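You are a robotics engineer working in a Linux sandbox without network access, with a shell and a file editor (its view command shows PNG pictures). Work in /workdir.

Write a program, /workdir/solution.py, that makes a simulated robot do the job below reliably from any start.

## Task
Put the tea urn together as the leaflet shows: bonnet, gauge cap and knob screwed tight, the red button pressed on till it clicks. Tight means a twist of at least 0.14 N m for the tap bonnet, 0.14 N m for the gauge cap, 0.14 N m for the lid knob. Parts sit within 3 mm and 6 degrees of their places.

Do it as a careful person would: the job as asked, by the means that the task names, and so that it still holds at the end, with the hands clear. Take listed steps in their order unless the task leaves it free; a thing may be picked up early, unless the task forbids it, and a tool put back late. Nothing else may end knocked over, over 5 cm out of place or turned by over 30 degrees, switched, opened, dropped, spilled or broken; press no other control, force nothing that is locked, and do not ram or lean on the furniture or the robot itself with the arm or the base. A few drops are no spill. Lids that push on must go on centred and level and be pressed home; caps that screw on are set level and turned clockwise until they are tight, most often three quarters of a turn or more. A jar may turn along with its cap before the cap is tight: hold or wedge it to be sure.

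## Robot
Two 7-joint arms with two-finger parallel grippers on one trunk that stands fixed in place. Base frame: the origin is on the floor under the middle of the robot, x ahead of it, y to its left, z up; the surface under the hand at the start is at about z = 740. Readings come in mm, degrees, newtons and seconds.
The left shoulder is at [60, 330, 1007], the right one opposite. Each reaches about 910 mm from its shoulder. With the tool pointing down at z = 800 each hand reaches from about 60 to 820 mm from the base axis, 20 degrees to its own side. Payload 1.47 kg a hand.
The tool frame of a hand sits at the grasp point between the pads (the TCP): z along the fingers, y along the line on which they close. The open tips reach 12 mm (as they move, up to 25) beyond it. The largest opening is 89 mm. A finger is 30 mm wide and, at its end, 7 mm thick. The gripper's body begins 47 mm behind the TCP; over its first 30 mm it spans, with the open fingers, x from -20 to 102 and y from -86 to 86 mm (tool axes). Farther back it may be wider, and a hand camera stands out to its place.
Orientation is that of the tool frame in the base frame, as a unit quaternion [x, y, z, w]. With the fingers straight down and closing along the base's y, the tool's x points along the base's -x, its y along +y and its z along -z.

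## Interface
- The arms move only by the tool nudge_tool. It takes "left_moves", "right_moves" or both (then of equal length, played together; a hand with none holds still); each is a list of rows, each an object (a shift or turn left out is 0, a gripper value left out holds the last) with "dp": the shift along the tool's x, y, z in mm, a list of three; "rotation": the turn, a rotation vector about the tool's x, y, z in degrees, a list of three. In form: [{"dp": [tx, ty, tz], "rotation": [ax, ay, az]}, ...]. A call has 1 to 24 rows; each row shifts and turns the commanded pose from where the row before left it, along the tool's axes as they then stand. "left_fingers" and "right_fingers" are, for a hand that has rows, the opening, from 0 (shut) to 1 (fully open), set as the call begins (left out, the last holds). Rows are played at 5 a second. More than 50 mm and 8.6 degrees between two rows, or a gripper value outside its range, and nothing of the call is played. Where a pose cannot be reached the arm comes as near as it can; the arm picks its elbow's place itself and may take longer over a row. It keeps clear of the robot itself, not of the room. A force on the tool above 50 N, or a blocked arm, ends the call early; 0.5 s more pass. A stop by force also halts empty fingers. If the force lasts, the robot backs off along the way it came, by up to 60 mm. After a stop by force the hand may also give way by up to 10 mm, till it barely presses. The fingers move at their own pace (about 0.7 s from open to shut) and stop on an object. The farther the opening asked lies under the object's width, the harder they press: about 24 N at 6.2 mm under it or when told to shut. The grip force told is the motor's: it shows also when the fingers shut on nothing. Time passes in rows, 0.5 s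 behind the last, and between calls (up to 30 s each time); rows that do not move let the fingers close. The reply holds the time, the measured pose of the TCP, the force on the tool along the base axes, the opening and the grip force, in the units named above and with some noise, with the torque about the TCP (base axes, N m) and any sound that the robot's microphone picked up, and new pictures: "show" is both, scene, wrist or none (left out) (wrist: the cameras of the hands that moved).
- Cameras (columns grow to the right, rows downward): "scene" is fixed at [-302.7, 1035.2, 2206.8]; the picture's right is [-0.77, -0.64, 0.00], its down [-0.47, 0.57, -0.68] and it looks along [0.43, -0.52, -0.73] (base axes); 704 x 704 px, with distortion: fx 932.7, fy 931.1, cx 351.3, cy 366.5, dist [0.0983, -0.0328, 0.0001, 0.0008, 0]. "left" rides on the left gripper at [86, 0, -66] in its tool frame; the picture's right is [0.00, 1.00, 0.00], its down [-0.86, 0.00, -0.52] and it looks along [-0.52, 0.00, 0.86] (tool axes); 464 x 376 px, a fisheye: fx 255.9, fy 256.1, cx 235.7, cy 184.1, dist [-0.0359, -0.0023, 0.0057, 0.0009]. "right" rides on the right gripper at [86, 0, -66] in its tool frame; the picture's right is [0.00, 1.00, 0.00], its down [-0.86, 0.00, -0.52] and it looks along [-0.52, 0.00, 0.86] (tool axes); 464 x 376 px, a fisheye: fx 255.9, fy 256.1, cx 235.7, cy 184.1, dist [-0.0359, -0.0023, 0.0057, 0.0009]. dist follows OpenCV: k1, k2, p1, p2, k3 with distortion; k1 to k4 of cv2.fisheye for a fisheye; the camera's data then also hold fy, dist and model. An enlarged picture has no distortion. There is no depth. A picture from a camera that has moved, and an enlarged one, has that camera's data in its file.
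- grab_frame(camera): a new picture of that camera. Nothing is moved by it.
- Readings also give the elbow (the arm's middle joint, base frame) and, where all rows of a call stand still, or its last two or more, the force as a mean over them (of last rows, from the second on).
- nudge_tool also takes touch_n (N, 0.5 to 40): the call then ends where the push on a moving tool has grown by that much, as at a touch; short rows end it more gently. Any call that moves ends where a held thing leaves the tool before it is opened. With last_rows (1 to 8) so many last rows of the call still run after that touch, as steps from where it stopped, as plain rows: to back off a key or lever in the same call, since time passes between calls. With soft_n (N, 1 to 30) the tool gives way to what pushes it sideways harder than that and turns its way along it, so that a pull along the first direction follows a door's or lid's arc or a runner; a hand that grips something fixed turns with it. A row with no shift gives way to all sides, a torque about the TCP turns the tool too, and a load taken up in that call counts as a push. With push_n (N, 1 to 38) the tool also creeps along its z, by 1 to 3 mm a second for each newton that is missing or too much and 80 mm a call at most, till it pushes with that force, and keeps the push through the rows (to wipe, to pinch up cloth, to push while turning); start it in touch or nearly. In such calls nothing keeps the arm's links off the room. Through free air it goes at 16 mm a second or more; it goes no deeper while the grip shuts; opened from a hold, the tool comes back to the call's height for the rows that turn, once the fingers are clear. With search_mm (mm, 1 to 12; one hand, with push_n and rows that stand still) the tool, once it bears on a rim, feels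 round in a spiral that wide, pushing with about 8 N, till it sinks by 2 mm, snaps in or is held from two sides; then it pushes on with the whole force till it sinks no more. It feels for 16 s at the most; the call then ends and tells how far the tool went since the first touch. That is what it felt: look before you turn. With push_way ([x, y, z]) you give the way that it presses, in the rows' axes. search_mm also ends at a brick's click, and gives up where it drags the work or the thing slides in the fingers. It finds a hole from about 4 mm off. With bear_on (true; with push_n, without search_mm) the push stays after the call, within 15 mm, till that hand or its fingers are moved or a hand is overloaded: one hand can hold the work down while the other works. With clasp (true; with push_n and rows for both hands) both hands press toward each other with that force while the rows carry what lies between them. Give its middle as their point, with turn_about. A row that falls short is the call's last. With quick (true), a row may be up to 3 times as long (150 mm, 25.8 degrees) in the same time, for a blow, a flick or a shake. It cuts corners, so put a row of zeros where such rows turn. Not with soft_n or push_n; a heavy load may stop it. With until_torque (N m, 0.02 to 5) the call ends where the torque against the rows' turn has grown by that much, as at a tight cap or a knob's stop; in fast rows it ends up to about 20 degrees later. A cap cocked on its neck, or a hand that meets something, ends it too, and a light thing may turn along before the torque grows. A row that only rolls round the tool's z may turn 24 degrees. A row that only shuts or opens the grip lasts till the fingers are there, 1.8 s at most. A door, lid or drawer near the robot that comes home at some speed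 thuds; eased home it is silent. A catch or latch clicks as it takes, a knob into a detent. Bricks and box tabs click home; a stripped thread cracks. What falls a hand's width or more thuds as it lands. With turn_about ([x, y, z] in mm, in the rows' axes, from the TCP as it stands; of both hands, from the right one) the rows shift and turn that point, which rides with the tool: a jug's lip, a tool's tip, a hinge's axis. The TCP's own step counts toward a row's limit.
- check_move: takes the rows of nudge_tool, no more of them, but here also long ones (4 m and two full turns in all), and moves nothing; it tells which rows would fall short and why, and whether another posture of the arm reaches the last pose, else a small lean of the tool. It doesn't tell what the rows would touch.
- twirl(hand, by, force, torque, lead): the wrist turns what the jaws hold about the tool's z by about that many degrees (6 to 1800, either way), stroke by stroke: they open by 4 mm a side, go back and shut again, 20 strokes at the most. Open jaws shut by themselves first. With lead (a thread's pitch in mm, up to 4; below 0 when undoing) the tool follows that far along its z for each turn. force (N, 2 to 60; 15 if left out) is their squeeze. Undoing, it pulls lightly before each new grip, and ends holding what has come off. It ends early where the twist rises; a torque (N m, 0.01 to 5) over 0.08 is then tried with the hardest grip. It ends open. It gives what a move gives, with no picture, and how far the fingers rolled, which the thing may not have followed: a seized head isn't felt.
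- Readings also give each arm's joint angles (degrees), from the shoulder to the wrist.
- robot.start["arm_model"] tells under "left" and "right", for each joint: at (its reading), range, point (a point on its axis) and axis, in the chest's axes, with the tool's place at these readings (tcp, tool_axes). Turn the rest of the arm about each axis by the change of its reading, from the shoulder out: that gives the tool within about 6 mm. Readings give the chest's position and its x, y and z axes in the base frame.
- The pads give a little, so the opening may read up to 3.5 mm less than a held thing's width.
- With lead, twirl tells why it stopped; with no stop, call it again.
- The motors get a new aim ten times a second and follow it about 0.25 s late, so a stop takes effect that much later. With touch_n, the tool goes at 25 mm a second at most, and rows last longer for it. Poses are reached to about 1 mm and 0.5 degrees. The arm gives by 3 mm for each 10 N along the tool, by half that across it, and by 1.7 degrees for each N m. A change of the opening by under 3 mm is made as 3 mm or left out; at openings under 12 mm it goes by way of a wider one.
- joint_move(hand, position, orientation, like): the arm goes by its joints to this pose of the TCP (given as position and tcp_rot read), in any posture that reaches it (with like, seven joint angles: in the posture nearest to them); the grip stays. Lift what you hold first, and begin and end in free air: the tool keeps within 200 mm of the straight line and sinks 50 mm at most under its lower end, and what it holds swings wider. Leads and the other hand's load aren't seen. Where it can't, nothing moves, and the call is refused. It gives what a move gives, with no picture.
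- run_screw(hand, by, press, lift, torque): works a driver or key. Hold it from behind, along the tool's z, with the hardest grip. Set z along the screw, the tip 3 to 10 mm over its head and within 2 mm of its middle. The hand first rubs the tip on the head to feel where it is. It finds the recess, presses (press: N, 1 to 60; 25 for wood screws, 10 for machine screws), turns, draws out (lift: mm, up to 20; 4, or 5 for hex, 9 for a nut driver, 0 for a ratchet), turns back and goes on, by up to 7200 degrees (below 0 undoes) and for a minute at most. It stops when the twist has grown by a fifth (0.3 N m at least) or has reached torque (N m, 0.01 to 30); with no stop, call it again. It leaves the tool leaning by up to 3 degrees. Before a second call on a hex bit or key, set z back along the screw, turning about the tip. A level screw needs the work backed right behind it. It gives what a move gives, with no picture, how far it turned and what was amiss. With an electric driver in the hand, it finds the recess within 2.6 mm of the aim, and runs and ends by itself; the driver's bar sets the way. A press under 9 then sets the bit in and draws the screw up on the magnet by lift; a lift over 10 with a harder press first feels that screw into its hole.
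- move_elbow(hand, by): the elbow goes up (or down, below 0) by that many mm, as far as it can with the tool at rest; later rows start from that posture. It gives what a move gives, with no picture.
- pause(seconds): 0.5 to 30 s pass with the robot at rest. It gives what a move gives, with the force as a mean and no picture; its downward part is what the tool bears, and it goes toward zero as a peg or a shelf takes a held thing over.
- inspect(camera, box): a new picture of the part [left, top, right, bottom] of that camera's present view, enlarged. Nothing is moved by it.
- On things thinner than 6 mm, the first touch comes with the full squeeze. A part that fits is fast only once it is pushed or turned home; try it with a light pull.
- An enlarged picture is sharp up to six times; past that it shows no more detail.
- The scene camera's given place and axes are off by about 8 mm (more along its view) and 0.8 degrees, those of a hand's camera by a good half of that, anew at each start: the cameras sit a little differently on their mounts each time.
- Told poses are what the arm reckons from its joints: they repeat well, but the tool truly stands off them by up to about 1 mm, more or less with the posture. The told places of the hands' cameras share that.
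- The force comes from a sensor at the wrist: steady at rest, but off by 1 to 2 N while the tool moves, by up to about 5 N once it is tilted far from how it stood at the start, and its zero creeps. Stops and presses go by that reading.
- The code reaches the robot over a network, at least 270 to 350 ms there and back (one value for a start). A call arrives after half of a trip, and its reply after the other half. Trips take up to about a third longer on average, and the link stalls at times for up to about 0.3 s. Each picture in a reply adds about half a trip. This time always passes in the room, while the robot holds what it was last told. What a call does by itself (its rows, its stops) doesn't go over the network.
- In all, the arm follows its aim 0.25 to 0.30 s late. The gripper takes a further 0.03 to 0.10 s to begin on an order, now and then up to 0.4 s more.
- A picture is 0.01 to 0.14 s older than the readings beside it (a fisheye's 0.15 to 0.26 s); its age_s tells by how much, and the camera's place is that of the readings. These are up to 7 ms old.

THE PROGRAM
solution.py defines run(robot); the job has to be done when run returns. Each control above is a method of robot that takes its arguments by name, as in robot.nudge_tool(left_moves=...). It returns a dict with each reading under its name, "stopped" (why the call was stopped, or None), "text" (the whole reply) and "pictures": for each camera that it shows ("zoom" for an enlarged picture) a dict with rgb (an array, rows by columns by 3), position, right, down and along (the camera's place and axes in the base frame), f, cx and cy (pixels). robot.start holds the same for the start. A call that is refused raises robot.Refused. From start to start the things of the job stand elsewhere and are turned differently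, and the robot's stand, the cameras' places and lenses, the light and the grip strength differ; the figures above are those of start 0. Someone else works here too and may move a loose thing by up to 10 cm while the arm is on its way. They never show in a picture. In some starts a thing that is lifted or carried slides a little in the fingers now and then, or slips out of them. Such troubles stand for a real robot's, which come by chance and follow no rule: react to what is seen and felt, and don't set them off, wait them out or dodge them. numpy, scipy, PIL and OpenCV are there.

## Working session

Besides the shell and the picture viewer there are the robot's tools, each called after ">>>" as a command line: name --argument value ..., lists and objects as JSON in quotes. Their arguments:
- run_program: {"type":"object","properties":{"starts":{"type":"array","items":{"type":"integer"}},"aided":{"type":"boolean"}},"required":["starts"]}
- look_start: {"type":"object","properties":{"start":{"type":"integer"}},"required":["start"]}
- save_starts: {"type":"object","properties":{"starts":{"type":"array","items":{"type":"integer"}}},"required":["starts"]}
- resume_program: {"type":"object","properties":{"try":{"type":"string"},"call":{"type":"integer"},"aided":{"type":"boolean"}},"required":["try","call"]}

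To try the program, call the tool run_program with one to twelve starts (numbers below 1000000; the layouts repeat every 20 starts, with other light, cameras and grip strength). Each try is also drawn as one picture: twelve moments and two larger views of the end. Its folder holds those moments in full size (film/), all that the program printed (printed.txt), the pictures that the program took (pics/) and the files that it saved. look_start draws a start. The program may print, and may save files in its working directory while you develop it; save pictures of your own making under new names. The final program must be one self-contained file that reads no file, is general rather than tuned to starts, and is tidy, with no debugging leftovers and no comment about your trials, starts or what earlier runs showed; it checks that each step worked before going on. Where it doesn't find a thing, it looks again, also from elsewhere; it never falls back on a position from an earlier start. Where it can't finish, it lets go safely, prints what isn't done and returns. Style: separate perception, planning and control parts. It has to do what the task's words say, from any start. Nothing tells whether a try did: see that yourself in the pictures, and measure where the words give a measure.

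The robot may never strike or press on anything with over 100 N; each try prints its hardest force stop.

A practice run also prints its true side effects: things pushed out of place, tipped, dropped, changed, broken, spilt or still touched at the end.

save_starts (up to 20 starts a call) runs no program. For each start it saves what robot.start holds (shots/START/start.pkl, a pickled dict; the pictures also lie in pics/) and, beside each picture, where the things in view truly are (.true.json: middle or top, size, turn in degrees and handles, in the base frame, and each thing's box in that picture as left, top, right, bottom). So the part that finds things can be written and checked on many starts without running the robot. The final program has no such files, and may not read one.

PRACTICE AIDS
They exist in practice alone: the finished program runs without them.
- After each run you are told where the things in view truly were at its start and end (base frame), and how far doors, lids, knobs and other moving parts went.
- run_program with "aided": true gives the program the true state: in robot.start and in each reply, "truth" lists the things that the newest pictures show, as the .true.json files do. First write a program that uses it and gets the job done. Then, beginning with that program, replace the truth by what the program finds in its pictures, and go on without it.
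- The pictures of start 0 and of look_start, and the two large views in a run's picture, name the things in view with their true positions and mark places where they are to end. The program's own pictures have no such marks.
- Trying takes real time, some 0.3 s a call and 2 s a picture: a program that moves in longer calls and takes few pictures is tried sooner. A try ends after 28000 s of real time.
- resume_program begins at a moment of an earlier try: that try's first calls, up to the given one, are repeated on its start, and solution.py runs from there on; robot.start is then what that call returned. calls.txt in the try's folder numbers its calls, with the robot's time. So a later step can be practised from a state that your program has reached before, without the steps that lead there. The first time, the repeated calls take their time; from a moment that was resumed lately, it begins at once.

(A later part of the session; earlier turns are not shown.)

```bash
cd /workdir; sed -n 331,660p src/30_planning.py
```

```text
    corners = hand.skin(200)
    first, last = (headroom(where @ held, corners) for where in (pose, end))
    holds = []
    for aside, depth in itertools.product(range(-12, 13, 2), (3, 5, 8, 12)):
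        offset = np.array([-aside, 0, depth - tip])
        clear, fall = first + (pose @ held)[2, :3] @ offset, max(0.0, -last - (end @ held)[2, :3] @ offset)
        if clear > 0 and fall < (min(18, part.tipping / 2) if tilt < 60 else 18):
            cost = 0.6 * fall + max(3 - clear, 0) + 12 / depth + 12 / (PAD_HALF_WIDTH - abs(aside))
            holds.append(Hold(cost, part.girth, held @ shift(*offset), shift(z=fall) @ end))
    hold = min(holds, key=lambda hold: hold.cost, default=None)
    if hold is None or hand.distance(apply(inverse(hold.in_part), part.skin)).min() <= 0:
        return None
    leans = np.array([180 - tilt_of(where @ held) for where in (pose, end)])
    return replace(hold, cost=hold.cost + np.sum((leans / 30) ** 2) + (6 * tilt / part.tipping if tilt < 60 else 0))


def side_holds(part, pose, tilts):
    """All such holds in which the pads close along a level line, the cheapest first."""
    pitches = range(25, 50, 10) if part.stands and tilts[0] == 0 else range(-175, 180, 10)
    ways = itertools.product(range(90, 450, 180 if part.oblong else 45), pitches, tilts)
    ways = [(spin, pitch, tilt) for spin, pitch, tilt in ways
            if abs((pose @ attitude(spin))[2, 1]) < 0.25 and (pose @ attitude(spin, pitch))[2, 2] < -0.3]
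    return sorted(filter(None, (side_hold(part, pose, *way) for way in ways)), key=lambda hold: hold.cost)


def pinches(part, pose):
    """Holds that take a part just as it lies, anywhere along it and from any side, the cheapest first."""
    skin, middle, holds = apply(pose, part.shape.skin(4)), apply(pose, (0, 0, part.height / 2)), []
    passed = np.vstack([skin - rise * UP for rise in (0, 6, 12, 24)])
    end = shift(*-middle[:2], TABLE - skin[:, 2].min()) @ pose
    stations = spaced(6, part.height - 6, 20) if part.height > 30 and not is_upright(pose) else [part.height / 2]
    for station, yaw, pitch in itertools.product(stations, range(0, 360, 15), (0, 20, -20, 35, -35, 50, -50)):
        point = apply(pose, (0, 0, station))
        tips = shift(*point[:2], max(skin[:, 2].min() + 2.5, point[2] - 8)) @ turn(z=yaw_of(pose) + yaw) @ tips_over(pitch)
        x, y, z = apply(inverse(tips), passed).T
        between = y[(abs(x) < PAD_HALF_WIDTH + 3) & (z < 2) & (z > -45)]
        if len(between) and np.ptp(between) < FULL_OPENING - 6:
            width = float(np.ptp(between))
            tool, hand = tips @ shift(0, between.min() + width / 2, -tip_reach(width / 2)), hand_shape(width + 2)
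            if headroom(tool, hand.skin(200)) > 0 and hand.distance(apply(inverse(tool), apply(pose, part.skin))).min() > 0:
                askew = min(yaw % 90, -yaw % 90) * (part.oblong or 45 < tilt_of(pose) < 135)
                cost = norm(point - middle) / 15 + (pitch / 25) ** 2 + width / 8 + askew / 5
                holds.append(Hold(cost, width, inverse(pose) @ tool, end))
    return sorted(holds, key=lambda hold: hold.cost)


def leaning_cost(arm, room, part, tool, opening):
    """The cost of a pose in which the hand may lean low over the table; infinite if it can't be taken."""
    skin = hand_shape(min(opening, FULL_OPENING)).skin(12)
    cost = pose_cost(arm, room, [shift(z=rise) @ tool for rise in np.linspace(0, SIDE_RISE, 3)], skin, part, 1.5)
    if cost is None or (tilt_of(tool) < 160 and room.crowding(apply(tool, skin[skin[:, 2] < -30])) > 8):
        return math.inf
    forearm = arm.forearm(arm.solve(tool))
    from_other_shoulder = np.linalg.norm(forearm[:, :2] - arm.shoulder[:2] * (1, -1), axis=1).min()
    free = min(clearance(room.stand, forearm[6:], 80.0), forearm[:, 2].min() - TABLE) > 60 and from_other_shoulder > 240
    return cost if free and way_up(arm, room, shift(z=SIDE_RISE) @ tool, skin, part) else math.inf


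def plan_lay_down(arm, room, part, hold):
    """Where to let a part go on the open table. If it doesn't stand yet, the hand has to be able to go on from there."""
    def cost_at(pose, hold):
        return leaning_cost(arm, room, part, pose @ hold.in_part, hold.width + SIDE_PLAY)

    points = apply(hold.end, part.skin)
    rests = shift(z=TABLE - points[:, 2].min()) @ hold.end
    onward = side_holds(part, rests, (0, part.tipping))[:5] if 60 < tilt_of(rests) < 120 else []
    for place in free_places(room, part, min(40.0, norm(np.ptp(points[:, :2], axis=0)) / 2)):
        spots = [shift(*place[:2]) @ turn(z=yaw) for yaw in range(0, 360, 30) if place[1] * arm.sign > -150]
        spots = [spot for spot in spots if is_free(room, part, apply(spot, points))]
        for cost, spot in sorted(((cost_at(spot @ hold.end, hold), spot) for spot in spots), key=lambda pair: pair[0]):
            if cost < SAFE and (not onward or any(cost_at(spot @ rests, other) < SAFE for other in onward)):
                return cost, spot @ hold.end @ hold.in_part
    return None, None


def plan_holds(arms, room, part, pose, holds, limit, play=SIDE_PLAY, final=False):
    """Ways to go on with a part by the best of those holds whose risk is under the limit, the best first."""
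    picks, plans = [], []
    for hold, (side, arm) in itertools.product(holds, arms.items()):
        if len(picks) < 12 and pose[1, 3] * arm.sign > -230:
            risk = leaning_cost(arm, room, part, pose @ hold.in_part, hold.width + play)
            if risk < limit:
                picks.append((Plan(side, hold.width, play, hold.in_part, pose @ hold.in_part, None, risk, risk + hold.cost, final), hold))
    for pick, hold in sorted(picks, key=lambda pair: pair[0].cost)[:3]:
        arm = arms[pick.side]
        more, release = plan_release(arm, room, part, hold.in_part) if final else plan_lay_down(arm, room, part, hold)
        if release is not None:
            plans.append(replace(pick, release=release, cost=pick.cost + more))
    return sorted(plans, key=lambda plan: plan.cost)


def plan_righting(arms, room, part):
    """Safe ways to turn a fallen part upright, or else part of the way.

    The tube can't be stood on the table, so it goes to its site in the hold in which it was turned.
    """
    pose = room.loose[part]
    poses = [pose, pose @ about((0, 0, part.height / 2), turn(x=180))] if part.either_way else [pose]
    upright = (0,) if part.stands else (0, part.tipping / 2, part.tipping)
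    for tilts in [upright, *((tilt,) for tilt in sorted(part.tilts)[1:] if tilt < tilt_of(pose) - 20)]:
        final = bool(part.stands) and tilts is upright
        plans = [plan for way in poses for plan in plan_holds(arms, room, part, way, side_holds(part, way, tilts), SAFE, final=final)]
        if plans:
            return sorted(plans, key=lambda plan: plan.cost)
    return []


def plan_rescue(arms, room, part):
    """Ways to take a part out of a tight spot and put it in the open just as it lies."""
    pose = room.loose[part]
    holds = pinches(part, pose)
    return plan_holds(arms, room, part, pose, holds, math.inf) or plan_holds(arms, room, part, pose, holds, math.inf, TIGHT_PLAY)


def plan_part(arms, room, part):
    """Ways to go on with a part, the best first. One that is awkward to take is first set down elsewhere."""
    if not is_upright(room.loose[part]):
        return plan_righting(arms, room, part) or plan_rescue(arms, room, part)
    plans = plan_direct(arms, room, part, room.loose[part])
    if not part.stands and not any(plan.risk < SAFE for plan in plans):
        relays = plan_relay(arms, room, part)
        plans = sorted(plans + relays, key=lambda plan: plan.risk + (0 if plan.final else 8))
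    return plans or plan_rescue(arms, room, part)


def looks_from(arm, room, point, height):
    """Up to three poses at this height from which the hand sees a point on the table well, from sides that lie far apart."""
    skin, choices, looks = hand_shape(FULL_OPENING).skin(20), [], {}
    for yaw, pitch in itertools.product(range(0, 360, 30), (0, 25)):
        tool = shift(*point[:2], TABLE) @ attitude(yaw, pitch) @ shift(z=-height)
        cost = pose_cost(arm, room, [tool], skin, None, 12.0)
        if cost is not None and cost < 1.5 * SAFE and room.crowding(apply(tool, skin)) < 2 and way_up(arm, room, tool, skin):
            choices.append((cost + pitch / 5, yaw, tool))
    for _, yaw, tool in sorted(choices, key=lambda choice: choice[0]):
        if len(looks) < 3 and all(abs(wrap(yaw - other)) >= 90 for other in looks):
            looks[yaw] = tool
    return sorted(looks.values(), key=lambda tool: arm.solve(tool)[6])


def plan_looks(arms, room, point, height):
    """The hand that sees a point on the table from the most sides, and its poses: higher up where there is too little room."""
    choices = [(side, looks_from(arm, room, point, height + rise)) for rise in (0, 70) for side, arm in
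               sorted(arms.items(), key=lambda pair: -point[1] * pair[1].sign) if point[1] * arm.sign > -120]
    return next((choice for choice in choices if len(choice[1]) > 1), max(choices, key=lambda choice: len(choice[1])))


def plan_stroke(arm, room, part, tool, axis):
    """The angles, from this pose, between which the hand can turn about a part that it screws on."""
    skin = hand_shape(part.width + 10).skin(12)
    skin = skin[skin[:, 2] < -20]

    def limit(step):
        angle, joints = 0, arm.solve(tool, 1.0)
        while joints is not None and abs(angle) < 330:
            pose = about(axis, turn(z=angle + step)) @ tool
            ahead = arm.solve(pose, 12.0)
            if ahead is None or abs(ahead - joints).max() > 20:
                break
            if leeway(arm, room, ahead, apply(shift(z=-part.thread) @ pose, skin), part) < 3:
                break
            angle, joints = angle + step, ahead
        return angle

    return limit(5), limit(-5)


def foot_pose(facing, point, height, fulcrum=None):
    """A part's pose with its foot at this height over a point: upright, or on the line to a fulcrum."""
    pose = shift(*point[:2], TABLE + height) @ turn(z=facing)
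    if fulcrum is None:
        return pose
    return about(point, turn_towards(UP, fulcrum - point)) @ pose


def descent(first, last, marks):
    """Heights on the way down: in short steps near the marks, where a touch is likely."""
    heights = [first]
    while heights[-1] > last:
        near = any(-3 < heights[-1] - mark < 8 for mark in marks)
        heights.append(max(last, heights[-1] - (1.0 if near else 4.0)))
    return heights


# Where to try when a part comes down on an edge. Pictures are least sure along x, the way to the camera.
PECKS = [(0, 0), (-1, 0), (1, 0), (-0.5, -0.9), (0.5, 0.9), (-0.5, 0.9), (0.5, -0.9), (-2, 0), (2, 0),
         (1.5, 0.9), (-1.5, -0.9), (1.5, -0.9), (-1.5, 0.9), (0, 1.8), (0, -1.8)]
SIDE_PECKS = [(0, 0), (0, 1), (0, -1), (0, 2), (0, -2), (0, 3), (0, -3)]


def can_rise(room, pose, body, height):
    """Whether nothing overhangs the hand for this far up."""
    return all(clearance(room.fixed(), apply(shift(z=rise) @ pose, body), 6.0) > 5 for rise in spaced(0, height, 25) if rise > 12)


def way_up(arm, room, pose, body, but=None, wary=True):
    """Poses from this one to above the ceiling: straight up, and sideways where the arm's reach ends or something overhangs."""
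    way, bend = [pose], 31.0 * wary
    need = room.ceiling() - apply(pose, body)[:, 2].min()
    if need <= 0:
        return way
    if arm.solve(shift(z=need) @ pose, 1.0, bend) is not None and (not wary or can_rise(room, pose, body, need)):
        return [pose, shift(z=need) @ pose]
    for rise in np.diff(spaced(0, need, 30)):
        choices = []
        for aside in 0, 15, 30, 50:
            for row in circle(aside, rise, step=aside / 2)[:, :3] if aside else [rise * UP]:
                trial = shift(*row) @ way[-1]
                joints = arm.solve(trial, 1.0, bend)
                if joints is not None:
                    points = np.vstack([apply(blend(way[-1], trial, share), body) for share in (0.5, 1)])
                    choices.append((leeway(arm, room, joints, points, but) - room.crowding(points), trial))
            if choices and max(clear for clear, _ in choices) > 8:
                break
        else:
            return None
        way.append(max(choices, key=lambda choice: choice[0] + arm.solve(choice[1], 1.0)[3] / 2)[1])
    return way


def way_across(arm, room, first, last, body, depth=0):
    """Joint moves between two poses above the ceiling, with stops where one move would stray."""
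    start, end = arm.solve(first, 1.0), arm.solve(last, 1.0)
    if start is not None and end is not None and depth < 2:
        poses = arm.arc(start, end)
        sag = room.ceiling() - min(apply(pose, body)[:, 2].min() for pose in poses)
        if sag > 10 or norm((poses[4] - blend(first, last, 0.5))[:3, 3]) > 120:
            halfway = way_up(arm, room, poses[4], body)
            if halfway:
                return (way_across(arm, room, first, halfway[-1], body, depth + 1)
                        + way_across(arm, room, halfway[-1], last, body, depth + 1))
    return [(last, end)]


def plan_route(arm, room, here, body, goal, last_body):
    """The way to a goal: poses up to the free air, joint moves across it, and poses down again."""
    up, down = (way_up(arm, room, *end) or way_up(arm, room, *end, wary=False) for end in ((here, body), (goal, last_body)))
    if up is None or down is None or arm.solve(goal, 1.0) is None:
        return None
    across = way_across(arm, room, up[-1], down[-1], body) if mismatch(up[-1], down[-1]) > 0.1 else []
    return up[1:], across, down[-2::-1]


def least_height(room, points, margin):
    """How low over the table these points can come down from the ceiling, keeping this margin."""
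    things, height = room.things() + room.stand, room.ceiling() - TABLE
    points = points + (TABLE - points[:, 2].min()) * UP
    for lower in spaced(height, CARRYING, 20)[1:]:
        if clearance(things, points + lower * UP, margin) < margin or room.crowding(points + lower * UP):
            break
        height = lower
    return height


def hops(arm, way, postures, slack):
    """Joint moves that follow a way of poses, straying from each by no more than its slack."""
    strays = [norm((pose - passed)[:3, 3]) for pose, passed in zip(way, arm.arc(postures[0], postures[-1], len(way)))] / slack
    worst = int(np.argmax(strays))
    if strays[worst] < 1 or worst in (0, len(way) - 1):
        return [(way[-1], postures[-1])]
    return [hop for half in (slice(worst + 1), slice(worst, None)) for hop in hops(arm, way[half], postures[half], slack[half])]


def ways_round(urn, way, load):
    """Ways like this one that take a load round either side of the urn, if this one takes it across: what falls in is lost."""
    places = np.array([complex(*(apply(pose, load) - place_of(urn))[:2]) for pose in way])
    first, last, shares = places[0], places[-1], np.linspace(0, 1, len(way))
    if abs(places).min() > min(abs(first), abs(last), 125) - 15 or min(abs(first), abs(last)) < 90:
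        return
    short = np.angle(last / first)
    for sweep in short, short - math.copysign(2 * math.pi, short):
        aside = np.linspace(abs(first), abs(last), len(way)) * np.exp(1j * (np.angle(first) + sweep * shares)) - places
        yield [shift(step.real, step.imag) @ pose for step, pose in zip(aside, way)]


def low_route(arm, room, here, way, goal, body):
    """A route along a way that is no higher than the things on it ask for, or None if the arm can't follow it."""
    clouds = np.array([apply(pose, body) for pose in way])
    gone = np.r_[0, np.cumsum(np.linalg.norm(np.diff(clouds[..., :2], axis=0), axis=2).max(axis=1))]
    lows = clouds[..., 2].min(axis=1) - TABLE
    margins = np.minimum(30, 2 + 0.3 * np.minimum(gone, gone[-1] - gone))
    needs = np.array([lows[0], *map(least_height, itertools.repeat(room), clouds[1:-1], margins[1:-1]), lows[-1]])
    heights = np.max(needs - 1.5 * np.maximum(abs(gone[:, None] - gone) - 25, 0), axis=1)
    way = [shift(z=height - low) @ pose for pose, height, low in zip(way, heights, lows)]
    postures = [arm.solve(pose, 1.0, 31.0) for pose in way]
    if any(joints is None or clearance(room.things(), arm.forearm(joints), 80.0) < 62 for joints in postures):
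        return None
    if abs(np.diff(postures, axis=0)).max() > 90:
        return None
    if not (can_rise(room, here, body, heights[0] - lows[0]) and can_rise(room, goal, body, heights[-1] - lows[-1])):
        return None
    return way[:1], hops(arm, way, postures, 1 + (margins + heights - needs) / 2), [goal]


def best_low_route(arm, room, here, goal, body, load):
    """A low route for a hand with a load at this point, round the urn if that can be done; None if there is none."""
    start, end = arm.solve(here, 1.0), arm.solve(goal, 1.0)
    if start is None or end is None:
        return None
    direct, fine = (arm.loaded_arc(start, end, 3 + int(mismatch(here, goal) / step)) for step in (15, 10))
    routes = (low_route(arm, room, here, way, goal, body) for way in (*ways_round(room.urn, fine, load), direct))
    return next(filter(None, routes), None)


def plan_carry(arm, room, here, goal, body, load):
    """The route for a hand with a load: low all the way, else from the free air over one end or both, else high."""
    route = best_low_route(arm, room, here, goal, body, load)
    high = None if route else plan_route(arm, room, here, body, goal, body)
    if high is None or not high[1]:
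        return route or high
    up, across, down = high
    first, last = (up or [here])[-1], across[-1][0]
    for before, start, end, after in ([], here, last, down), (up, first, goal, []), (up, first, last, down):
        route = best_low_route(arm, room, start, end, body, load)
        if route:
            return before + route[0], route[1], route[2] + after
    return high


def within_reach(arm, pose):
    """This pose, drawn towards the shoulder as far as the arm needs it to be."""
    inward = unit((arm.shoulder - place_of(pose)) * (1, 1, 0))
    trials = (shift(*(way * inward)) @ pose for way in range(0, 200, 15))
    return next((trial for trial in trials if arm.solve(trial) is not None), None)
```

```bash
cd /workdir; cat src/40_control.py src/45_grip.py
```

```text
# ======================================================================================
# Control: one hand with its camera
# ======================================================================================

GIVE = np.array([0.15, 0.15, 0.33])   # mm by which an arm that points down gives for each newton


class Trouble(Exception):
    """A step did not work out; the text says what was seen or felt."""


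class Impasse(Exception):
    """There is no safe way to go on."""


class Hand:
    """Moves one arm and keeps its latest readings."""

    def __init__(self, robot, side):
        self.robot, self.side, self.arm = robot, side, Arm(robot.start, side)
        self.sounds = []
        self.read(robot.start)
        self.aim = self.pose
        self.mount = np.eye(4)
        picture = robot.start["pictures"][side]
        self.lens = View(picture, picture["position"], self.mount)
        self.camera = inverse(self.pose) @ self.lens.told

    def read(self, reply):
        def reading(name):
            return np.array(reply[f"{self.side}_{name}"], float)

        self.pose = shift(*reading("position"))
        self.pose[:3, :3] = Rotation.from_quat(reading("tcp_rot")).as_matrix()
        self.force, self.moment, self.joints = reading("contact_force"), reading("moment"), reading("joint angles")
        self.gap, self.squeeze = float(reading("finger_gap")), float(reading("finger_force"))
        self.stopped = reply["stopped"]
        self.sounds += [line for line in reply["text"].splitlines() if line.startswith("heard")]

    @property
    def falls_short(self):
        return mismatch(self.aim, self.pose) > 1.8 + 0.4 * norm(self.force)

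    def call(self, control, **arguments):
        try:
            return getattr(self.robot, control)(**arguments)
        except self.robot.Refused as refusal:
            raise Trouble(f"the robot refused {control}: {refusal}") from refusal

    def rows_through(self, poses):
        """Rows for these poses, and the way they command. The robot rounds each row, so the next one makes up for that."""
        rows, path = [], [self.aim]
        for pose in poses:
            step = inverse(path[-1]) @ pose
            rows.append({"dp": place_of(step).round(1).tolist(), "rotation": rotation_of(step).round(2).tolist()})
            path.append(path[-1] @ nudge(rows[-1]["dp"] + rows[-1]["rotation"]))
        return rows, path

    def play(self, poses, opening=None, **options):
        """Goes through the poses, a row each. Tells whether something stopped it."""
        if opening is not None:
            options[f"{self.side}_fingers"] = float(np.clip(opening / FULL_OPENING, 0, 1))
        while poses:
            poses = line(self.aim, poses[0], 46, 8.5) + poses[1:]
            (rows, path), poses = self.rows_through(poses[:24]), poses[24:]
            self.read(self.call("nudge_tool", **{f"{self.side}_moves": rows}, **options))
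            self.aim = path[-1]
            if self.stopped:
                between = [blend(*pair, share) for pair in zip(path, path[1:]) for share in np.linspace(0, 1, 11)]
                self.aim = min(between, key=lambda pose: mismatch(pose, self.pose))
            elif self.falls_short:
                self.rest()
            if self.falls_short:
                self.aim = self.pose
            if self.stopped and "left the tool" in self.stopped:
                raise Trouble("it slipped out of the fingers")
            if self.stopped:
                return True
        return False

    def glide(self, poses, **options):
        """Goes through poses at which nothing should be in the way."""
        if self.play(poses, **options):
            raise Trouble(f"the {self.side} hand was stopped: {self.stopped}")

    def move(self, target, step=45.0):
        """Goes straight through free air."""
        for _ in range(3):
            self.glide(line(self.aim, target, step))
            if mismatch(target, self.aim) < 0.2:
                return
        raise Trouble(f"the {self.side} hand can't reach its pose")

    def feel(self, target, force=3.0, step=1.0):
        """Creeps towards a pose. Tells whether it touched something on the way."""
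        return self.play(line(self.aim, target, step), touch_n=force)

    def probe(self, poses, force=3.5):
        """Follows the poses until something is in the way. A touch counts once it is felt twice at the same place."""
        touch = None
        while poses and self.play(poses, touch_n=force):
            if touch is not None and mismatch(touch, self.pose) < 0.8:
                return True
            touch, left = self.pose, mismatch(self.aim, poses[-1])
            poses = [pose for pose in poses if mismatch(pose, poses[-1]) < left - 0.3]
            poses[:1] = line(self.aim, poses[0], 1.0) if poses else []
        return False

    def sink_to(self, target, slow):
        """Comes down to a pose, slowly for the last stretch, unless something is in the way."""
        near = shift(z=slow) @ target
        self.probe(line(self.aim, near, 4) + line(near, target, 1.0), 4.0)

    def feel_for_hole(self, width, force=8.0):
        """Bears down and feels round in a spiral until the held thing sinks."""
        down = (self.aim[:3, :3].T @ -UP).tolist()
        reply = self.call("nudge_tool", **{f"{self.side}_moves": [{"dp": [0, 0, 0]}] * 2}, push_n=force, search_mm=width, push_way=down)
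        self.read(reply)
        self.aim = shift(*-self.force * GIVE) @ self.pose
        log('   searched', place_of(self.pose), self.force, reply['text'][-300:].replace('\n', ' / '))
        self.play([shift(z=0.3) @ self.pose])

    def swing(self, target, joints):
        """Goes by the joints. Where the robot finds no such way, the tool follows the same arc row by row."""
        try:
            self.read(self.robot.joint_move(hand=self.side, position=place_of(target).tolist(), like=joints.tolist(),
                                            orientation=Rotation.from_matrix(target[:3, :3]).as_quat().tolist()))
        except self.robot.Refused:
            log('   refused', self.joints, joints, place_of(target), yaw_of(target))
            arc = (self.arm.loaded_arc if self.squeeze > 8 else self.arm.arc)(self.joints, joints, 9)
            self.glide(retrace([self.aim, *arc[1:-1], target], 45))
            return self.move(target)
        self.aim = self.pose if self.stopped else target
        if self.stopped:
            raise Trouble(f"the {self.side} arm was stopped: {self.stopped}")

    def set_fingers(self, opening):
        self.play([self.aim], opening)

    def twist(self, axis):
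        """The torque that works against a clockwise turn about the upright through this point."""
        return float((self.moment + np.cross((place_of(self.pose) - axis) / 1000, self.force))[2])

    def rest(self, seconds=0.5):
        self.read(self.call("pause", seconds=seconds))

    def frame(self):
        return self.view(self.call("grab_frame", camera=self.side), self.side)

    def close_up(self, points, margin=8):
        """An enlarged picture around these points."""
        pixels = self.lens.pixels(apply(inverse(self.pose @ self.camera @ self.mount), points))
        size = np.array(self.lens.rgb.shape[1::-1])
        low, high = np.clip(pixels.min(axis=0), 0, size), np.clip(pixels.max(axis=0), 0, size)
        half = np.clip((high - low).max() / 2 + margin, 58, size.min() / 2 - 1)
        middle = np.clip((low + high) / 2, half, size - half)
        box = [float(value) for value in (*(middle - half), *(middle + half))]
        return self.view(self.call("inspect", camera=self.side, box=box), "zoom")

    def view(self, reply, name):
        if f"{self.side}_position" in reply:
            self.read(reply)
        place = place_of(self.pose @ self.camera)
        return View(reply["pictures"][name], place, self.mount, [(gripper_shape(self.gap), self.pose)])

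    def rise_to(self, height):
        if height > self.aim[2, 3] + 1:
            self.move(shift(z=height - self.aim[2, 3]) @ self.aim, 15)

    def withdraw(self, target):
        """Goes straight to a pose in freer air, or by the joints where the arm's posture doesn't allow that."""
        try:
            self.move(target)
        except Trouble:
            joints = self.arm.solve(target, 1.0)
            if self.stopped or joints is None:
                raise
            self.swing(target, joints)

    def follow(self, route, opening=None):
        if route is None:
            raise Trouble(f"the {self.side} hand has no free way")
        up, across, down = route
        for pose in up:
            self.withdraw(pose)
        for pose, joints in across:
            self.swing(pose, joints)
        if opening is not None and abs(self.gap - opening) > 3:
            self.set_fingers(opening)
        for pose in down:
            self.move(pose)

    def travel(self, room, goal, opening=None):
        """Goes up, across at a safe height and down again to the goal."""
        self.follow(plan_route(self.arm, room, self.aim, self.body(), goal, self.body(opening)), opening)

    def carry(self, room, goal, load):
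        """Takes a part, given by points all over it, to a goal."""
        body = np.vstack([self.body(), load])
        route = plan_carry(self.arm, room, self.aim, goal, body, load.mean(axis=0))
        log('   carrying', route and ['%.0f/%.0f' % (apply(pose, body)[:, 2].min() - TABLE, norm((apply(pose, load.mean(axis=0)) - place_of(room.urn))[:2])) for pose, _ in route[1]])
        log('   nearest', route and route[1] and round(min(norm((apply(pose, load.mean(axis=0)) - place_of(room.urn))[:2]) for a, b in zip([self.arm.solve((route[0] or [self.aim])[-1], 0.0)] + [j for _, j in route[1]], route[1]) for pose in self.arm.arc(a, b[1], 20))))
        self.follow(route)

    def body(self, opening=None):
        """Points all over the hand, in the tool frame."""
        return hand_shape(self.gap if opening is None else opening).skin(20)


class Grip:
    """A hand that holds a part, and what it can do with it."""

    def __init__(self, hand, part, held, width):
        self.hand, self.part, self.held, self.width = hand, part, held, width
        self.on_thread = False

    @property
    def pose(self):
        return self.hand.pose @ self.held

    @property
    def foot(self):
        return self.pose[2, 3] - TABLE

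    @property
    def load(self):
        return apply(self.held, self.part.skin)

    @property
    def holds(self):
        return max(self.width - 4, 3.2) < self.hand.gap < self.width + 2.5 and self.hand.squeeze > 8

    def make_sure(self):
        if not self.holds:
            raise Trouble(f"the fingers don't hold the {self.part.name}: they stand at {self.hand.gap} mm")

    def tool_for(self, pose):
        return pose @ inverse(self.held)

    def let_go(self, play=8.0):
        self.hand.set_fingers(self.width + play)

    def pass_gate(self, facing, point, rest, end, fulcrum=None):
        """Lowers the part past a point, towards the height of the end. Where it meets an edge, it tries beside it."""
        hand, level, touches = self.hand, point[2] - TABLE, []
        through = level - min(4.0, (level - rest) / 2)
        for count, peck in enumerate(SIDE_PECKS if self.part.oblong else PECKS):
            aim = point + apply(turn(z=facing), (*peck, 0))
            path = [self.tool_for(foot_pose(facing, aim, height, fulcrum)) for height in descent(level + 3, end, (level, rest))]
            hand.probe(line(hand.aim, path[0], 4) + path[1:])
            log('   gate', level, peck, bool(hand.stopped), place_of(self.pose) - (0, 0, TABLE), hand.force)
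            self.make_sure()
            touches.append(self.foot)
            if self.part.thread and self.foot > through and count % 5 == 0:
                hand.feel_for_hole(3 + count // 5)
                aim[:2] = self.pose[:2, 3]
                if self.foot < max(touches) - 1.6:
                    hand.probe(line(hand.aim, shift(z=end - self.foot) @ hand.aim, 1.0))
                log('   sunk', place_of(self.pose) - (0, 0, TABLE), hand.force)
            if self.foot < through or self.foot < min(max(touches) - 1.6, rest + 2):
                return aim
            hand.move(shift(z=max(level + 3 - self.foot, 2)) @ hand.aim)
        raise Trouble(f"the {self.part.name} meets something {min(touches):.0f} mm above the table")

    def lower(self, facing, points):
        """Lowers the part through all its gates, which lie at these points, until it rests."""
        part, last = self.part, None
        ends = [gate.level + 3 for gate in part.gates[1:]] + [part.rest - (0 if part.drop else 6)]
        for point, end in zip(points, ends):
            last = self.pass_gate(facing, point, part.rest, end, last if last is not None and last[2] - point[2] > 60 else None)

    def hinge_in(self, facing, point):
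        """Lowers the near end into a tray, draws it against the tray's near wall and then lets the far end down."""
        hand, ahead, depth = self.hand, turn(z=facing)[:3, 0], point[2] - TABLE - 6
        tipped = Grip(hand, self.part, self.held @ about((self.part.skin[:, 0].min(), 0, 0), turn(y=7)), self.width)
        inside = tipped.pass_gate(facing, point + 3.5 * ahead, self.part.rest, depth)
        drawn = foot_pose(facing, inside - 6.5 * ahead, depth)
        hand.probe(line(hand.aim, tipped.tool_for(drawn), 1.5))
        hand.probe(line(hand.aim, self.tool_for(drawn), 1.5, 1.0))
        hand.probe(line(hand.aim, shift(z=self.part.rest - 6 - self.foot) @ hand.aim, 1.0))
        log('   hinged', place_of(self.pose) - (0, 0, TABLE), hand.force)

    def slide_to(self, site):
        """Slides the part ahead until it meets its stop, which has to be at its site."""
        ahead = site[:3, 0]
        way, lifted = (place_of(site) - place_of(self.pose)) @ ahead + 8, shift(z=1) @ self.hand.aim
        met = self.hand.probe([lifted, *line(lifted, shift(*way * ahead) @ lifted, 1.0)])
        log('   slid', met, place_of(inverse(site) @ self.pose), self.hand.force)
        if not met or (place_of(site) - place_of(self.pose)) @ ahead > 2.5:
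            raise Trouble(f"the {self.part.name} doesn't meet its stop where it should")
        self.hand.move(shift(*-ahead) @ self.hand.aim)

    def press(self, force):
        self.hand.feel(shift(z=-3 - force / 3) @ self.hand.aim, force, 0.5)
        log('   pressed', force, self.foot, self.hand.force, self.hand.sounds)
        self.hand.play([self.hand.pose])

    def is_fast(self):
        """Tries the part with a light pull, unless it has followed its thread: what it is screwed to might come along."""
        if self.on_thread:
            return True
        start = self.hand.aim
        fast = self.hand.feel(shift(z=5) @ start, 4.0)
        log('   pull', fast, self.foot, self.hand.force)
        self.hand.feel(start, 4.0)
        return fast

    def snap_on(self):
        """Presses the part down, harder each time, until it is heard to click."""
        for force in 16, 22, 30:
            if any("snap" in sound or "click" in sound for sound in self.hand.sounds):
                return
            self.press(force)
        if not self.is_fast():
            raise Trouble(f"the {self.part.name} doesn't click on")


class Screwing:
    """Turns a part that is held on its seat clockwise, stroke by stroke, until it is tight."""

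    TIGHT = 0.21    # N m, with a margin over what is asked
    BEARING = 4.0   # N with which the hand bears on the part while that turns freely

    def __init__(self, grip, room):
        self.grip, self.hand, self.part = grip, grip.hand, grip.part
        self.axis, self.base = place_of(grip.pose), grip.hand.aim
        self.first, self.last = plan_stroke(self.hand.arm, room, self.part, self.base, self.axis)
        self.angle = self.sunk = self.turned = 0.0
        self.free_run = 360 * (self.part.thread - 1.3) / self.part.lead
        log('   window', self.first, self.last)

    def tool(self, angle, depth):
        return shift(z=-depth) @ about(self.axis, turn(z=angle)) @ self.base

    def go(self, angles, depth, **options):
        """Turns through these angles, following the thread down from this depth."""
        poses = [self.tool(angle, depth + self.part.lead * (self.start - angle) / 360) for angle in angles]
        stopped = self.hand.play(poses, **options)
        reached = min(spaced(self.angle, angles[-1], 0.5), key=lambda angle: mismatch(self.tool(angle, depth), self.hand.aim))
        reached = reached if stopped else angles[-1]
        self.turned += self.angle - reached
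        self.angle = reached
        return stopped

    def wring(self):
        """Turns on in small steps under the part's full push. Tells whether the twist came to be tight."""
        hand, depth = self.hand, GIVE[2] * self.part.push
        for step in range(12):
            self.go([self.angle - 1.5, self.angle - 3], self.sunk + depth)
            twist, push = hand.twist(self.axis) - self.idle_twist, hand.force[2] - self.idle_push
            log('   step', self.angle, 'tw %.3f' % twist, hand.force, 'z %.1f' % self.grip.foot)
            if twist > self.TIGHT or (step > 2 and twist < 0.1) or self.angle < self.last - 8:
                return twist > self.TIGHT
            depth += np.clip(0.5 * GIVE[2] * (self.part.push - push), -1, 0.4)
        return False

    def stroke(self):
        """Turns as far as the hand can. Tells whether the part is tight."""
        hand, height = self.hand, self.hand.pose[2, 3]
        self.start, self.idle_twist, self.idle_push = self.angle, hand.twist(self.axis), hand.force[2]
        for _ in range(4):
            spare = max(0.0, self.free_run - self.turned)
            brisk = max(self.angle - spare, self.last) if tilt_of(self.base) > 175 else self.angle
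            push = self.BEARING if spare > self.angle - self.last else self.part.push
            stopped = self.go([*spaced(self.angle, brisk, 18)[:-1], *spaced(brisk, self.last, 8.4)], self.sunk + GIVE[2] * push,
                              until_torque=0.13, quick=bool(brisk < self.angle))
            log('   stroke', stopped, self.angle, self.turned, 'z %.1f' % (hand.pose[2, 3] - height), 'tw %.3f %.3f' % (self.idle_twist, hand.twist(self.axis)), hand.force)
            if (stopped or hand.twist(self.axis) - self.idle_twist > 0.1) and self.wring():
                hand.play([hand.pose])
                return True
            if self.angle < self.last + 5:
                break
        self.sunk = min(self.sunk + height - hand.pose[2, 3], self.part.thread)
        self.grip.on_thread = self.sunk > 1
        return False

    def regrip(self):
        """Lets go, turns back and takes hold again."""
        hand = self.hand
        hand.play([self.tool(self.angle, self.sunk)], self.part.width + 9)
        hand.glide([self.tool(angle, self.sunk) for angle in spaced(self.angle, self.first, 24)], quick=True)
        self.angle = self.first
        hand.set_fingers(0)
        log('   regrip', hand.gap, 'sunk %.2f' % self.sunk, hand.force)
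        self.grip.make_sure()

    def run(self):
        while not self.stroke():
            if self.turned > self.free_run + 1200:
                raise Trouble(f"the {self.part.name} doesn't get tight")
            self.regrip()
```

```bash
cd /workdir; cat src/50_job.py
```

```text
# ======================================================================================
# The job
# ======================================================================================

# Where a hand looks the table over from: how far ahead, how far to its own side, how high, and its yaw.
OVERVIEW = [(325, 205, 330, 0), (440, 120, 330, 90), (620, 120, 330, 90), (685, 300, 330, 180), (620, 520, 330, 270), (415, 520, 330, 270)]
STATIONS = {"left": np.array(OVERVIEW), "right": np.array([*OVERVIEW, (520, 0, 390, 0), (400, 0, 390, 0)])}
DETOURS = [(0, 0, 0, 0), (-35, -35, 0, 20), (-20, 45, 0, 35)]
# Where it looks at the urn from to learn how its camera sits: how far ahead of the urn, and its yaw.
AROUND_URN = [(-90, 0), (-20, 0), (0, 90), (0, 180)]
SURE, LIKELY = 0.75, 0.62   # shares of a part's edges that show in a close look
MOVES, FAILURES = 16, 7   # how often one part may be gone for, and how often that may go wrong
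LOOKS = 3   # how often a held part is lined up before it is put back


class Job:
    """Finds the urn and its parts, and fits one part after the other."""

    def __init__(self, robot):
        self.hands = {side: Hand(robot, side) for side in ("right", "left")}
        self.arms = {side: hand.arm for side, hand in self.hands.items()}
        self.hand = self.hands["right"]
        bases = [(ARM_BASE, shift(*arm.shoulder[:2], TABLE)) for arm in self.arms.values()]
        self.room = Room([(PLATFORM, shift(z=TABLE)), *bases])
        self.calibrated = set()
        self.backdrop = None
        self.misses = []     # parts, each with a pose at which a close look didn't show it
        self.grip = None
        self.origin = None   # where the held part was taken from

    # Looking around

    def park(self, hand):
        hand.travel(self.room, shift(290, 520 * hand.arm.sign, 1110) @ attitude(90 * hand.arm.sign))

    def call_on(self, side):
        """The hand of this side, with the other one out of its way."""
        for hand in self.hands.values():
            if hand.side != side:
                self.park(hand)
        self.hand = self.hands[side]
        return self.hand

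    def look_from(self, stations):
        """Views from these places and yaws, or from as near to them as the arm gets."""
        hand, views = self.hand, []
        for place, yaw in stations:
            pose = within_reach(hand.arm, shift(*place) @ attitude(yaw * hand.arm.sign))
            if pose is not None:
                hand.travel(self.room, pose, opening=FULL_OPENING)
                hand.rest()
                views.append(hand.frame())
        return views

    def find_urn(self, overview):
        """Finds the urn and, from it, how the camera of the working hand sits."""
        room = self.room
        urn = find_rim(overview, (250, -350), (850, 350), 4.0) if room.urn is None else room.urn
        views = self.look_from((apply(urn, (ahead, ahead / 3, 345)), yaw) for ahead, yaw in AROUND_URN)
        mount, urn, support = calibrate(views, urn)
        log('cal', place_of(mount), rotation_of(mount), place_of(urn), yaw_of(urn), support)
        if support < 0.62:
            raise Trouble("the urn's edges don't show clearly")
        self.hand.mount, room.urn = mount, urn if room.urn is None else blend(room.urn, urn, 0.5)
        self.calibrated.add(self.hand.side)

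    def survey(self, detour):
        """Looks the table over with both hands and notes where the parts stand whose place isn't known."""
        room, views = self.room, []
        for side in sorted(self.hands, key=lambda side: side != self.hand.side):
            hand = self.call_on(side)
            overview = self.look_from(((x, y * hand.arm.sign, TABLE + z), yaw) for x, y, z, yaw in STATIONS[side] + detour)
            if side not in self.calibrated:
                self.find_urn(overview)
            for view in overview:
                view.pose = view.told @ hand.mount
                view.blockers += room.blockers()
            views += overview
        chart = Chart(views, (100, -760), (940, 720), 1.5)
        wanted = [part for part in PARTS if part not in room.fitted and part not in room.loose]
        if GAUGE_TUBE in wanted:
            room.holder = None
        found = find_parts(chart, wanted, room.things(), self.misses)
        room.loose.update(found)
        if GAUGE_TUBE in found:
            room.holder = found[GAUGE_TUBE] @ shift(z=-GAUGE_TUBE.stands)
        clutter, room.brink = chart.unknown(room.things())
        room.clutter = clutter.shared_with(room.clutter)
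        if self.backdrop is None:
            self.backdrop = chart.backdrop(room.things())
        return chart

    def examine(self, part, place):
        """Looks at a place on the table from several sides. Tells how the part may lie there, and how surely it does."""
        room, size, views, place = self.room, part.shape.size, [], self.room.ground_at(place)
        side, looks = plan_looks(self.arms, room, place, 85 + 0.8 * size)
        for tool in looks:
            self.call_on(side).travel(room, tool, opening=FULL_OPENING)
            self.hand.rest()
            views.append(self.hand.close_up(place + circle(0.7 * size + 25, 0)[:, :3]))
            views[-1].blockers += room.around(place)
        pose, support = find_lying(views, part, place) if views else (None, 0.0)
        if support < SURE:
            self.misses.append((part, shift(*place)))
            if views and clearance(room.things(), apply(pose, part.skin), 1.0) < -2.5:
                return pose, 0.0
        return pose, support

    def look_for(self, part, places, lost_at):
        """Notes the part at the first of these places where it surely lies, or else at the likeliest. Tells whether it did."""
        best = LIKELY
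        for place in places:
            pose, support = self.examine(part, place)
            support -= np.clip((norm((place - lost_at)[:2]) - 250) / 2000, 0, 0.2)
            if support > best:
                best, likeliest = support, pose
            if best > SURE:
                break
        if best > LIKELY:
            self.room.loose[part] = likeliest
        return best > LIKELY

    def search(self, part):
        """Finds a part that isn't where it was. What was taken for another part may turn out to be this one."""
        room, lost_at = self.room, place_of(self.hand.pose)
        for detour in DETOURS:
            chart = self.survey(detour)
            guesses = [place_of(room.loose.pop(part)) - part.stands * UP] if part in room.loose else []
            changed, covered = ([place for place in places if room.is_open(place)]
                                for places in chart.newcomers(self.backdrop, room.things(), room.blockers(), lost_at))
            log('search', part.name, guesses, changed, covered)
            if self.look_for(part, apart([*changed[:1], *guesses, *covered[:1], *changed[1:4]], 25), lost_at):
                return
            if detour is not DETOURS[-1]:
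                room.loose.clear()
        raise Impasse(f"the {part.name} is not to be seen on the table")

    def locate(self, part):
        """The part's pose by a close look, or None if it isn't where it was last seen."""
        expected, view = self.room.loose[part], self.hand.frame()
        view.blockers += self.room.around(place_of(expected), part)
        seen, support = refine([view], part.shape, expected, (3, 3, 0, 0, 0, 4 * part.oblong))
        confirmed = any(missed is part and norm(place_of(pose) - place_of(expected)) < 10 for missed, pose in self.misses)
        if support > (0.22 if confirmed else 0.35):
            return seen
        self.misses.append((part, expected))
        return None

    # Taking and setting down

    def approach(self, part, choice):
        """Brings a hand over the part. Gives the plan for it, with its grasp set right by a close look if it stands."""
        room = self.room
        for _ in range(3):
            plans = plan_part(self.arms, room, part)
            if not plans:
                del room.loose[part]
                raise Trouble(f"no hand can take the {part.name} where it is")
            plan, expected = plans[choice % len(plans)], room.loose[part]
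            log('plan', part.name, plan.side, 'pitch %.0f -> %.0f' % (180 - tilt_of(plan.grasp), 180 - tilt_of(plan.release)), 'yaw %.0f -> %.0f' % (wrap(yaw_of(plan.grasp) + 180), wrap(yaw_of(plan.release) + 180)), 'risk %.0f cost %.0f' % (plan.risk, plan.cost), 'tilt %.0f' % tilt_of(expected), 'final' if plan.final else ('to', place_of(plan.release @ inverse(plan.in_part)), round(tilt_of(plan.release @ inverse(plan.in_part)))))
            self.call_on(plan.side).travel(room, shift(z=start_height(part, expected)) @ plan.grasp, opening=plan.opening)
            seen = self.locate(part) if is_upright(expected) else expected
            if seen is None:
                del room.loose[part]
                raise Trouble(f"the {part.name} is not where it was seen")
            room.loose[part] = seen
            if mismatch(expected, seen) < 7:
                break
        return replace(plan, grasp=seen @ inverse(expected) @ plan.grasp)

    def pick(self, part, plan):
        hand, pose = self.hand, self.room.loose[part]
        if is_upright(pose):
            above = shift(z=part.height - part.floor + 10) @ plan.grasp
            hand.probe(line(hand.aim, above, 5) + line(above, plan.grasp, 4), 4.0)
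        else:
            del self.room.loose[part]
            hand.sink_to(plan.grasp, 4)
        if mismatch(hand.pose, plan.grasp) > 2.5:
            raise Trouble(f"the fingers didn't get down beside the {part.name}")
        hand.set_fingers(0)
        log('   gap', hand.gap, hand.squeeze, hand.force)
        held = inverse(hand.pose) @ plan.grasp @ inverse(plan.in_part)
        held[1, 3] = inverse(plan.in_part)[1, 3]
        self.grip = Grip(hand, part, held, plan.width if plan.final or plan.play == PLAY else hand.gap + 1)
        self.grip.make_sure()
        self.origin = self.grip.pose
        self.room.loose.pop(part, None)
        hand.rise_to(hand.aim[2, 3] + start_height(part, pose))

    def set_down(self, pose):
        """Lets the held part go at this pose, on the table or in its holder, and notes how it comes to rest."""
        grip, hand, part, room = self.grip, self.hand, self.grip.part, self.room
        stays_upright = is_upright(self.origin) and is_upright(pose)
        in_holder = stays_upright and room.holder is not None and norm((pose - room.holder)[:2, 3]) < 15
        above = shift(z=(look_height(part) if stays_upright else SIDE_RISE) + 40 * in_holder) @ grip.tool_for(pose)
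        hand.carry(room, above, grip.load)
        grip.make_sure()
        if in_holder:
            self.look_at_grip([])
            grip.pass_gate(yaw_of(pose), np.array([*pose[:2, 3], TABLE + HOLDER_TOP]), part.stands, part.stands - 6)
        else:
            hand.sink_to(shift(z=-3) @ grip.tool_for(pose), 11)
        rests = shift(*grip.pose[:2, 3], TABLE + part.stands * in_holder) @ turn(z=yaw_of(pose))
        middle = np.array([*apply(grip.pose, (0, 0, part.height / 2))[:2], TABLE])
        log('   set down', place_of(grip.pose), hand.stopped, hand.force)
        grip.let_go(3.5)
        grip.let_go(PLAY if stays_upright else SIDE_PLAY)
        self.grip = None
        hand.rise_to(above[2, 3])
        if stays_upright:
            room.loose[part] = rests
        else:
            self.look_for(part, [middle], middle)

    # Fitting

    def look_at_grip(self, around):
        """Looks at the held part and at these points. Notes how it sits in the fingers, and gives the view."""
        grip, hand, part = self.grip, self.hand, self.grip.part
        view = hand.close_up(np.vstack([apply(grip.pose, part.skin), *around]))
        grip.make_sure()
        pose = find_in_hand(view, part, grip.pose, hand.pose)
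        if pose is None:
            raise Trouble(f"the {part.name} doesn't sit in the fingers as it was taken")
        pads = apply(inverse(grip.held), (0, 0, 15))
        askew = shift(*-apply(inverse(hand.pose) @ pose, pads)[1] * hand.pose[:3, 1])   # the pads centre it, so the camera is off
        view.pose, pose = askew @ view.pose, askew @ pose
        hand.mount = blend(hand.mount, inverse(view.told) @ view.pose, 0.5)
        slid, grip.held = mismatch(grip.pose @ shift(*pads), pose @ shift(*pads)), inverse(hand.pose) @ pose
        log('   askew', place_of(askew), 'slid %.1f' % slid)
        if slid > 9:
            raise Trouble(f"the {part.name} has slid in the fingers")
        return view

    def line_up(self):
        """Looks at the held part and at its gates. Gives the points where the two will meet."""
        part, room = self.grip.part, self.room
        view = self.look_at_grip([apply(room.urn @ shift(*gate.place), gate.shape.outline(500 * UP)[:, :3]) for gate in part.gates])
        view.blockers += [(part.shape, self.grip.pose), (URN, room.urn)]
        view.blockers += [(other.shape, room.site(other)) for other in room.fitted if other.site != part.gates[0].place]
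        points = []
        for gate in part.gates:
            expected = room.urn @ shift(*gate.place)
            seen, support = refine([view], gate.shape, expected, (2, 2, 0, 0, 0, 0))
            off = (support > 0.4) * place_of(seen - expected)
            points.append(apply(room.urn, (*part.site[:2], gate.level)) + off)
            if not any(gate.place):   # a feature of the urn itself, which may have slid a little
                room.urn = shift(*off / 2) @ room.urn
        return points

    def bring_down(self, hover, facing):
        """Lowers the held part from where it hovers. If it finds no way down, it goes up for a new look."""
        grip, hand, part = self.grip, self.hand, self.grip.part
        for looks_left in reversed(range(LOOKS)):
            hand.move(hover, 20)
            points = self.line_up()
            if part is DRIP_PAN:
                points[0] -= 8 * self.room.urn[:3, 0]
            hand.move(grip.tool_for(foot_pose(facing, points[0], part.over)), 15)
            hand.sounds.clear()
            try:
                return grip.hinge_in(facing, points[0]) if part is DRIP_GRID else grip.lower(facing, points)
            except Trouble as trouble:
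                if not (looks_left and grip.holds):
                    raise
                print(f"{part.name}: {trouble}")
                log('TROUBLE', part.name, trouble)
                hand.rise_to(hand.aim[2, 3] + part.over - grip.foot)

    def seat(self, hover, facing):
        """Brings the held part onto its seat and makes it fast there."""
        grip, part = self.grip, self.grip.part
        self.bring_down(hover, facing)
        if grip.foot > part.rest + 3:
            grip.press(8)
        if abs(grip.foot - part.rest) > 3.5:
            raise Trouble(f"the {part.name} rests {grip.foot - part.rest:.0f} mm above its seat")
        if part.oblong:
            grip.slide_to(self.room.site(part))
        elif part.snaps:
            grip.snap_on()
        elif part.thread:
            Screwing(grip, self.room).run()

    def fit(self, plan):
        """Takes the held part to its site, makes it fast and looks whether it stays there."""
        grip, hand, part = self.grip, self.hand, self.grip.part
        hover, mishap = hover_pose(part, plan.release), None
        hand.carry(self.room, shift(*part.entry) @ hover, grip.load)
        try:
            self.seat(hover, yaw_of(plan.release @ inverse(plan.in_part)))
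        except Trouble as trouble:
            mishap = trouble
        stuck = mishap is not None and grip.holds and grip.is_fast()
        if mishap is None or stuck or not grip.holds:
            grip.let_go()
            self.grip = None
        hand.rise_to(hand.aim[2, 3] + part.over - grip.foot)
        if part.oblong:
            hand.move(shift(*part.entry) @ hover, 20)
        if stuck and part.fastens:
            raise Impasse(str(mishap))
        if self.grip is not None:
            raise mishap
        self.check(part, mishap)

    def look_at_site(self, part):
        """The pose of the part at its site, or None if it shows there neither from where the hand is nor from higher up."""
        hand, site = self.hand, self.room.site(part)
        for rise in 0, 25:
            hand.rise_to(hand.aim[2, 3] + rise)
            view = hand.close_up(apply(site, part.skin))
            view.blockers += self.room.fixed()
            seen, support = refine([view], part.shape, site, (1.5, 1.5, 3, 0, 0, 2 * part.oblong))
            log('CHECK', part.name, place_of(inverse(site) @ seen), '%.2f' % support)
            if support > 0.3:
                return seen
        return None

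    def check(self, part, mishap):
        """Counts the part as fitted if it shows in its place. One that has to be made fast can't have fallen into it."""
        seen = self.look_at_site(part)
        if seen is None:
            raise mishap or Trouble(f"the {part.name} doesn't show at its site")
        off = place_of(seen - self.room.site(part))
        if norm(off) > 5.5 or (mishap and part.fastens):
            if part.fastens and not mishap:
                raise Impasse(f"the {part.name} is fast {norm(off):.0f} mm from its place")
            self.room.loose[part] = seen
            raise mishap or Trouble(f"the {part.name} lies {norm(off):.0f} mm from its place")
        self.room.fitted.append(part)

    def recover(self):
        """Puts back what the hand still holds, or else opens it."""
        hand, grip = self.hand, self.grip
        if grip is not None and grip.holds:
            for pose in [self.origin, *free_spots(self.room, grip.part)[:3]]:
                try:
                    return self.set_down(pose)
                except Trouble as trouble:
                    print(f"{grip.part.name}: {trouble}")
                    if not grip.holds:
                        break
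        if hand.squeeze > 8:
            hand.set_fingers(hand.gap + 10)
        self.grip = None

    def work_on(self, part):
        failures = 0
        for _ in range(MOVES):
            try:
                if part not in self.room.loose:
                    self.search(part)
                plan = self.approach(part, failures // 2)
                self.pick(part, plan)
                if plan.final:
                    return self.fit(plan)
                self.set_down(plan.release @ inverse(plan.in_part))
            except Trouble as trouble:
                print(f"{part.name}: {trouble}")
                log('TROUBLE', part.name, trouble)
                self.recover()
                failures += 1
                if failures == FAILURES:
                    break
        raise Impasse(f"the {part.name} could not be fitted")

    def take_stock(self):
        """Finds the urn and the parts, from other places again if the first look doesn't do."""
        for hand in self.hands.values():
            hand.rise_to(TABLE + 390)
        for detour in DETOURS:
            try:
                return self.survey(detour)
            except Trouble as trouble:
                print(f"Looking around: {trouble}")
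        raise Impasse("the urn is not to be seen")

    def assemble(self):
        self.take_stock()
        for part in PARTS:
            self.work_on(part)

    def finish(self):
        for hand in self.hands.values():
            self.park(hand)


def run(robot):
    job = Job(robot)
    for stage in job.assemble, job.finish:
        try:
            stage()
        except (Trouble, Impasse) as reason:
            print(f"Stopped: {reason}.")
    left = [part.name for part in PARTS if part not in job.room.fitted]
    print(f"Not done: {', '.join(left)}." if left else "The urn is put together.")
```

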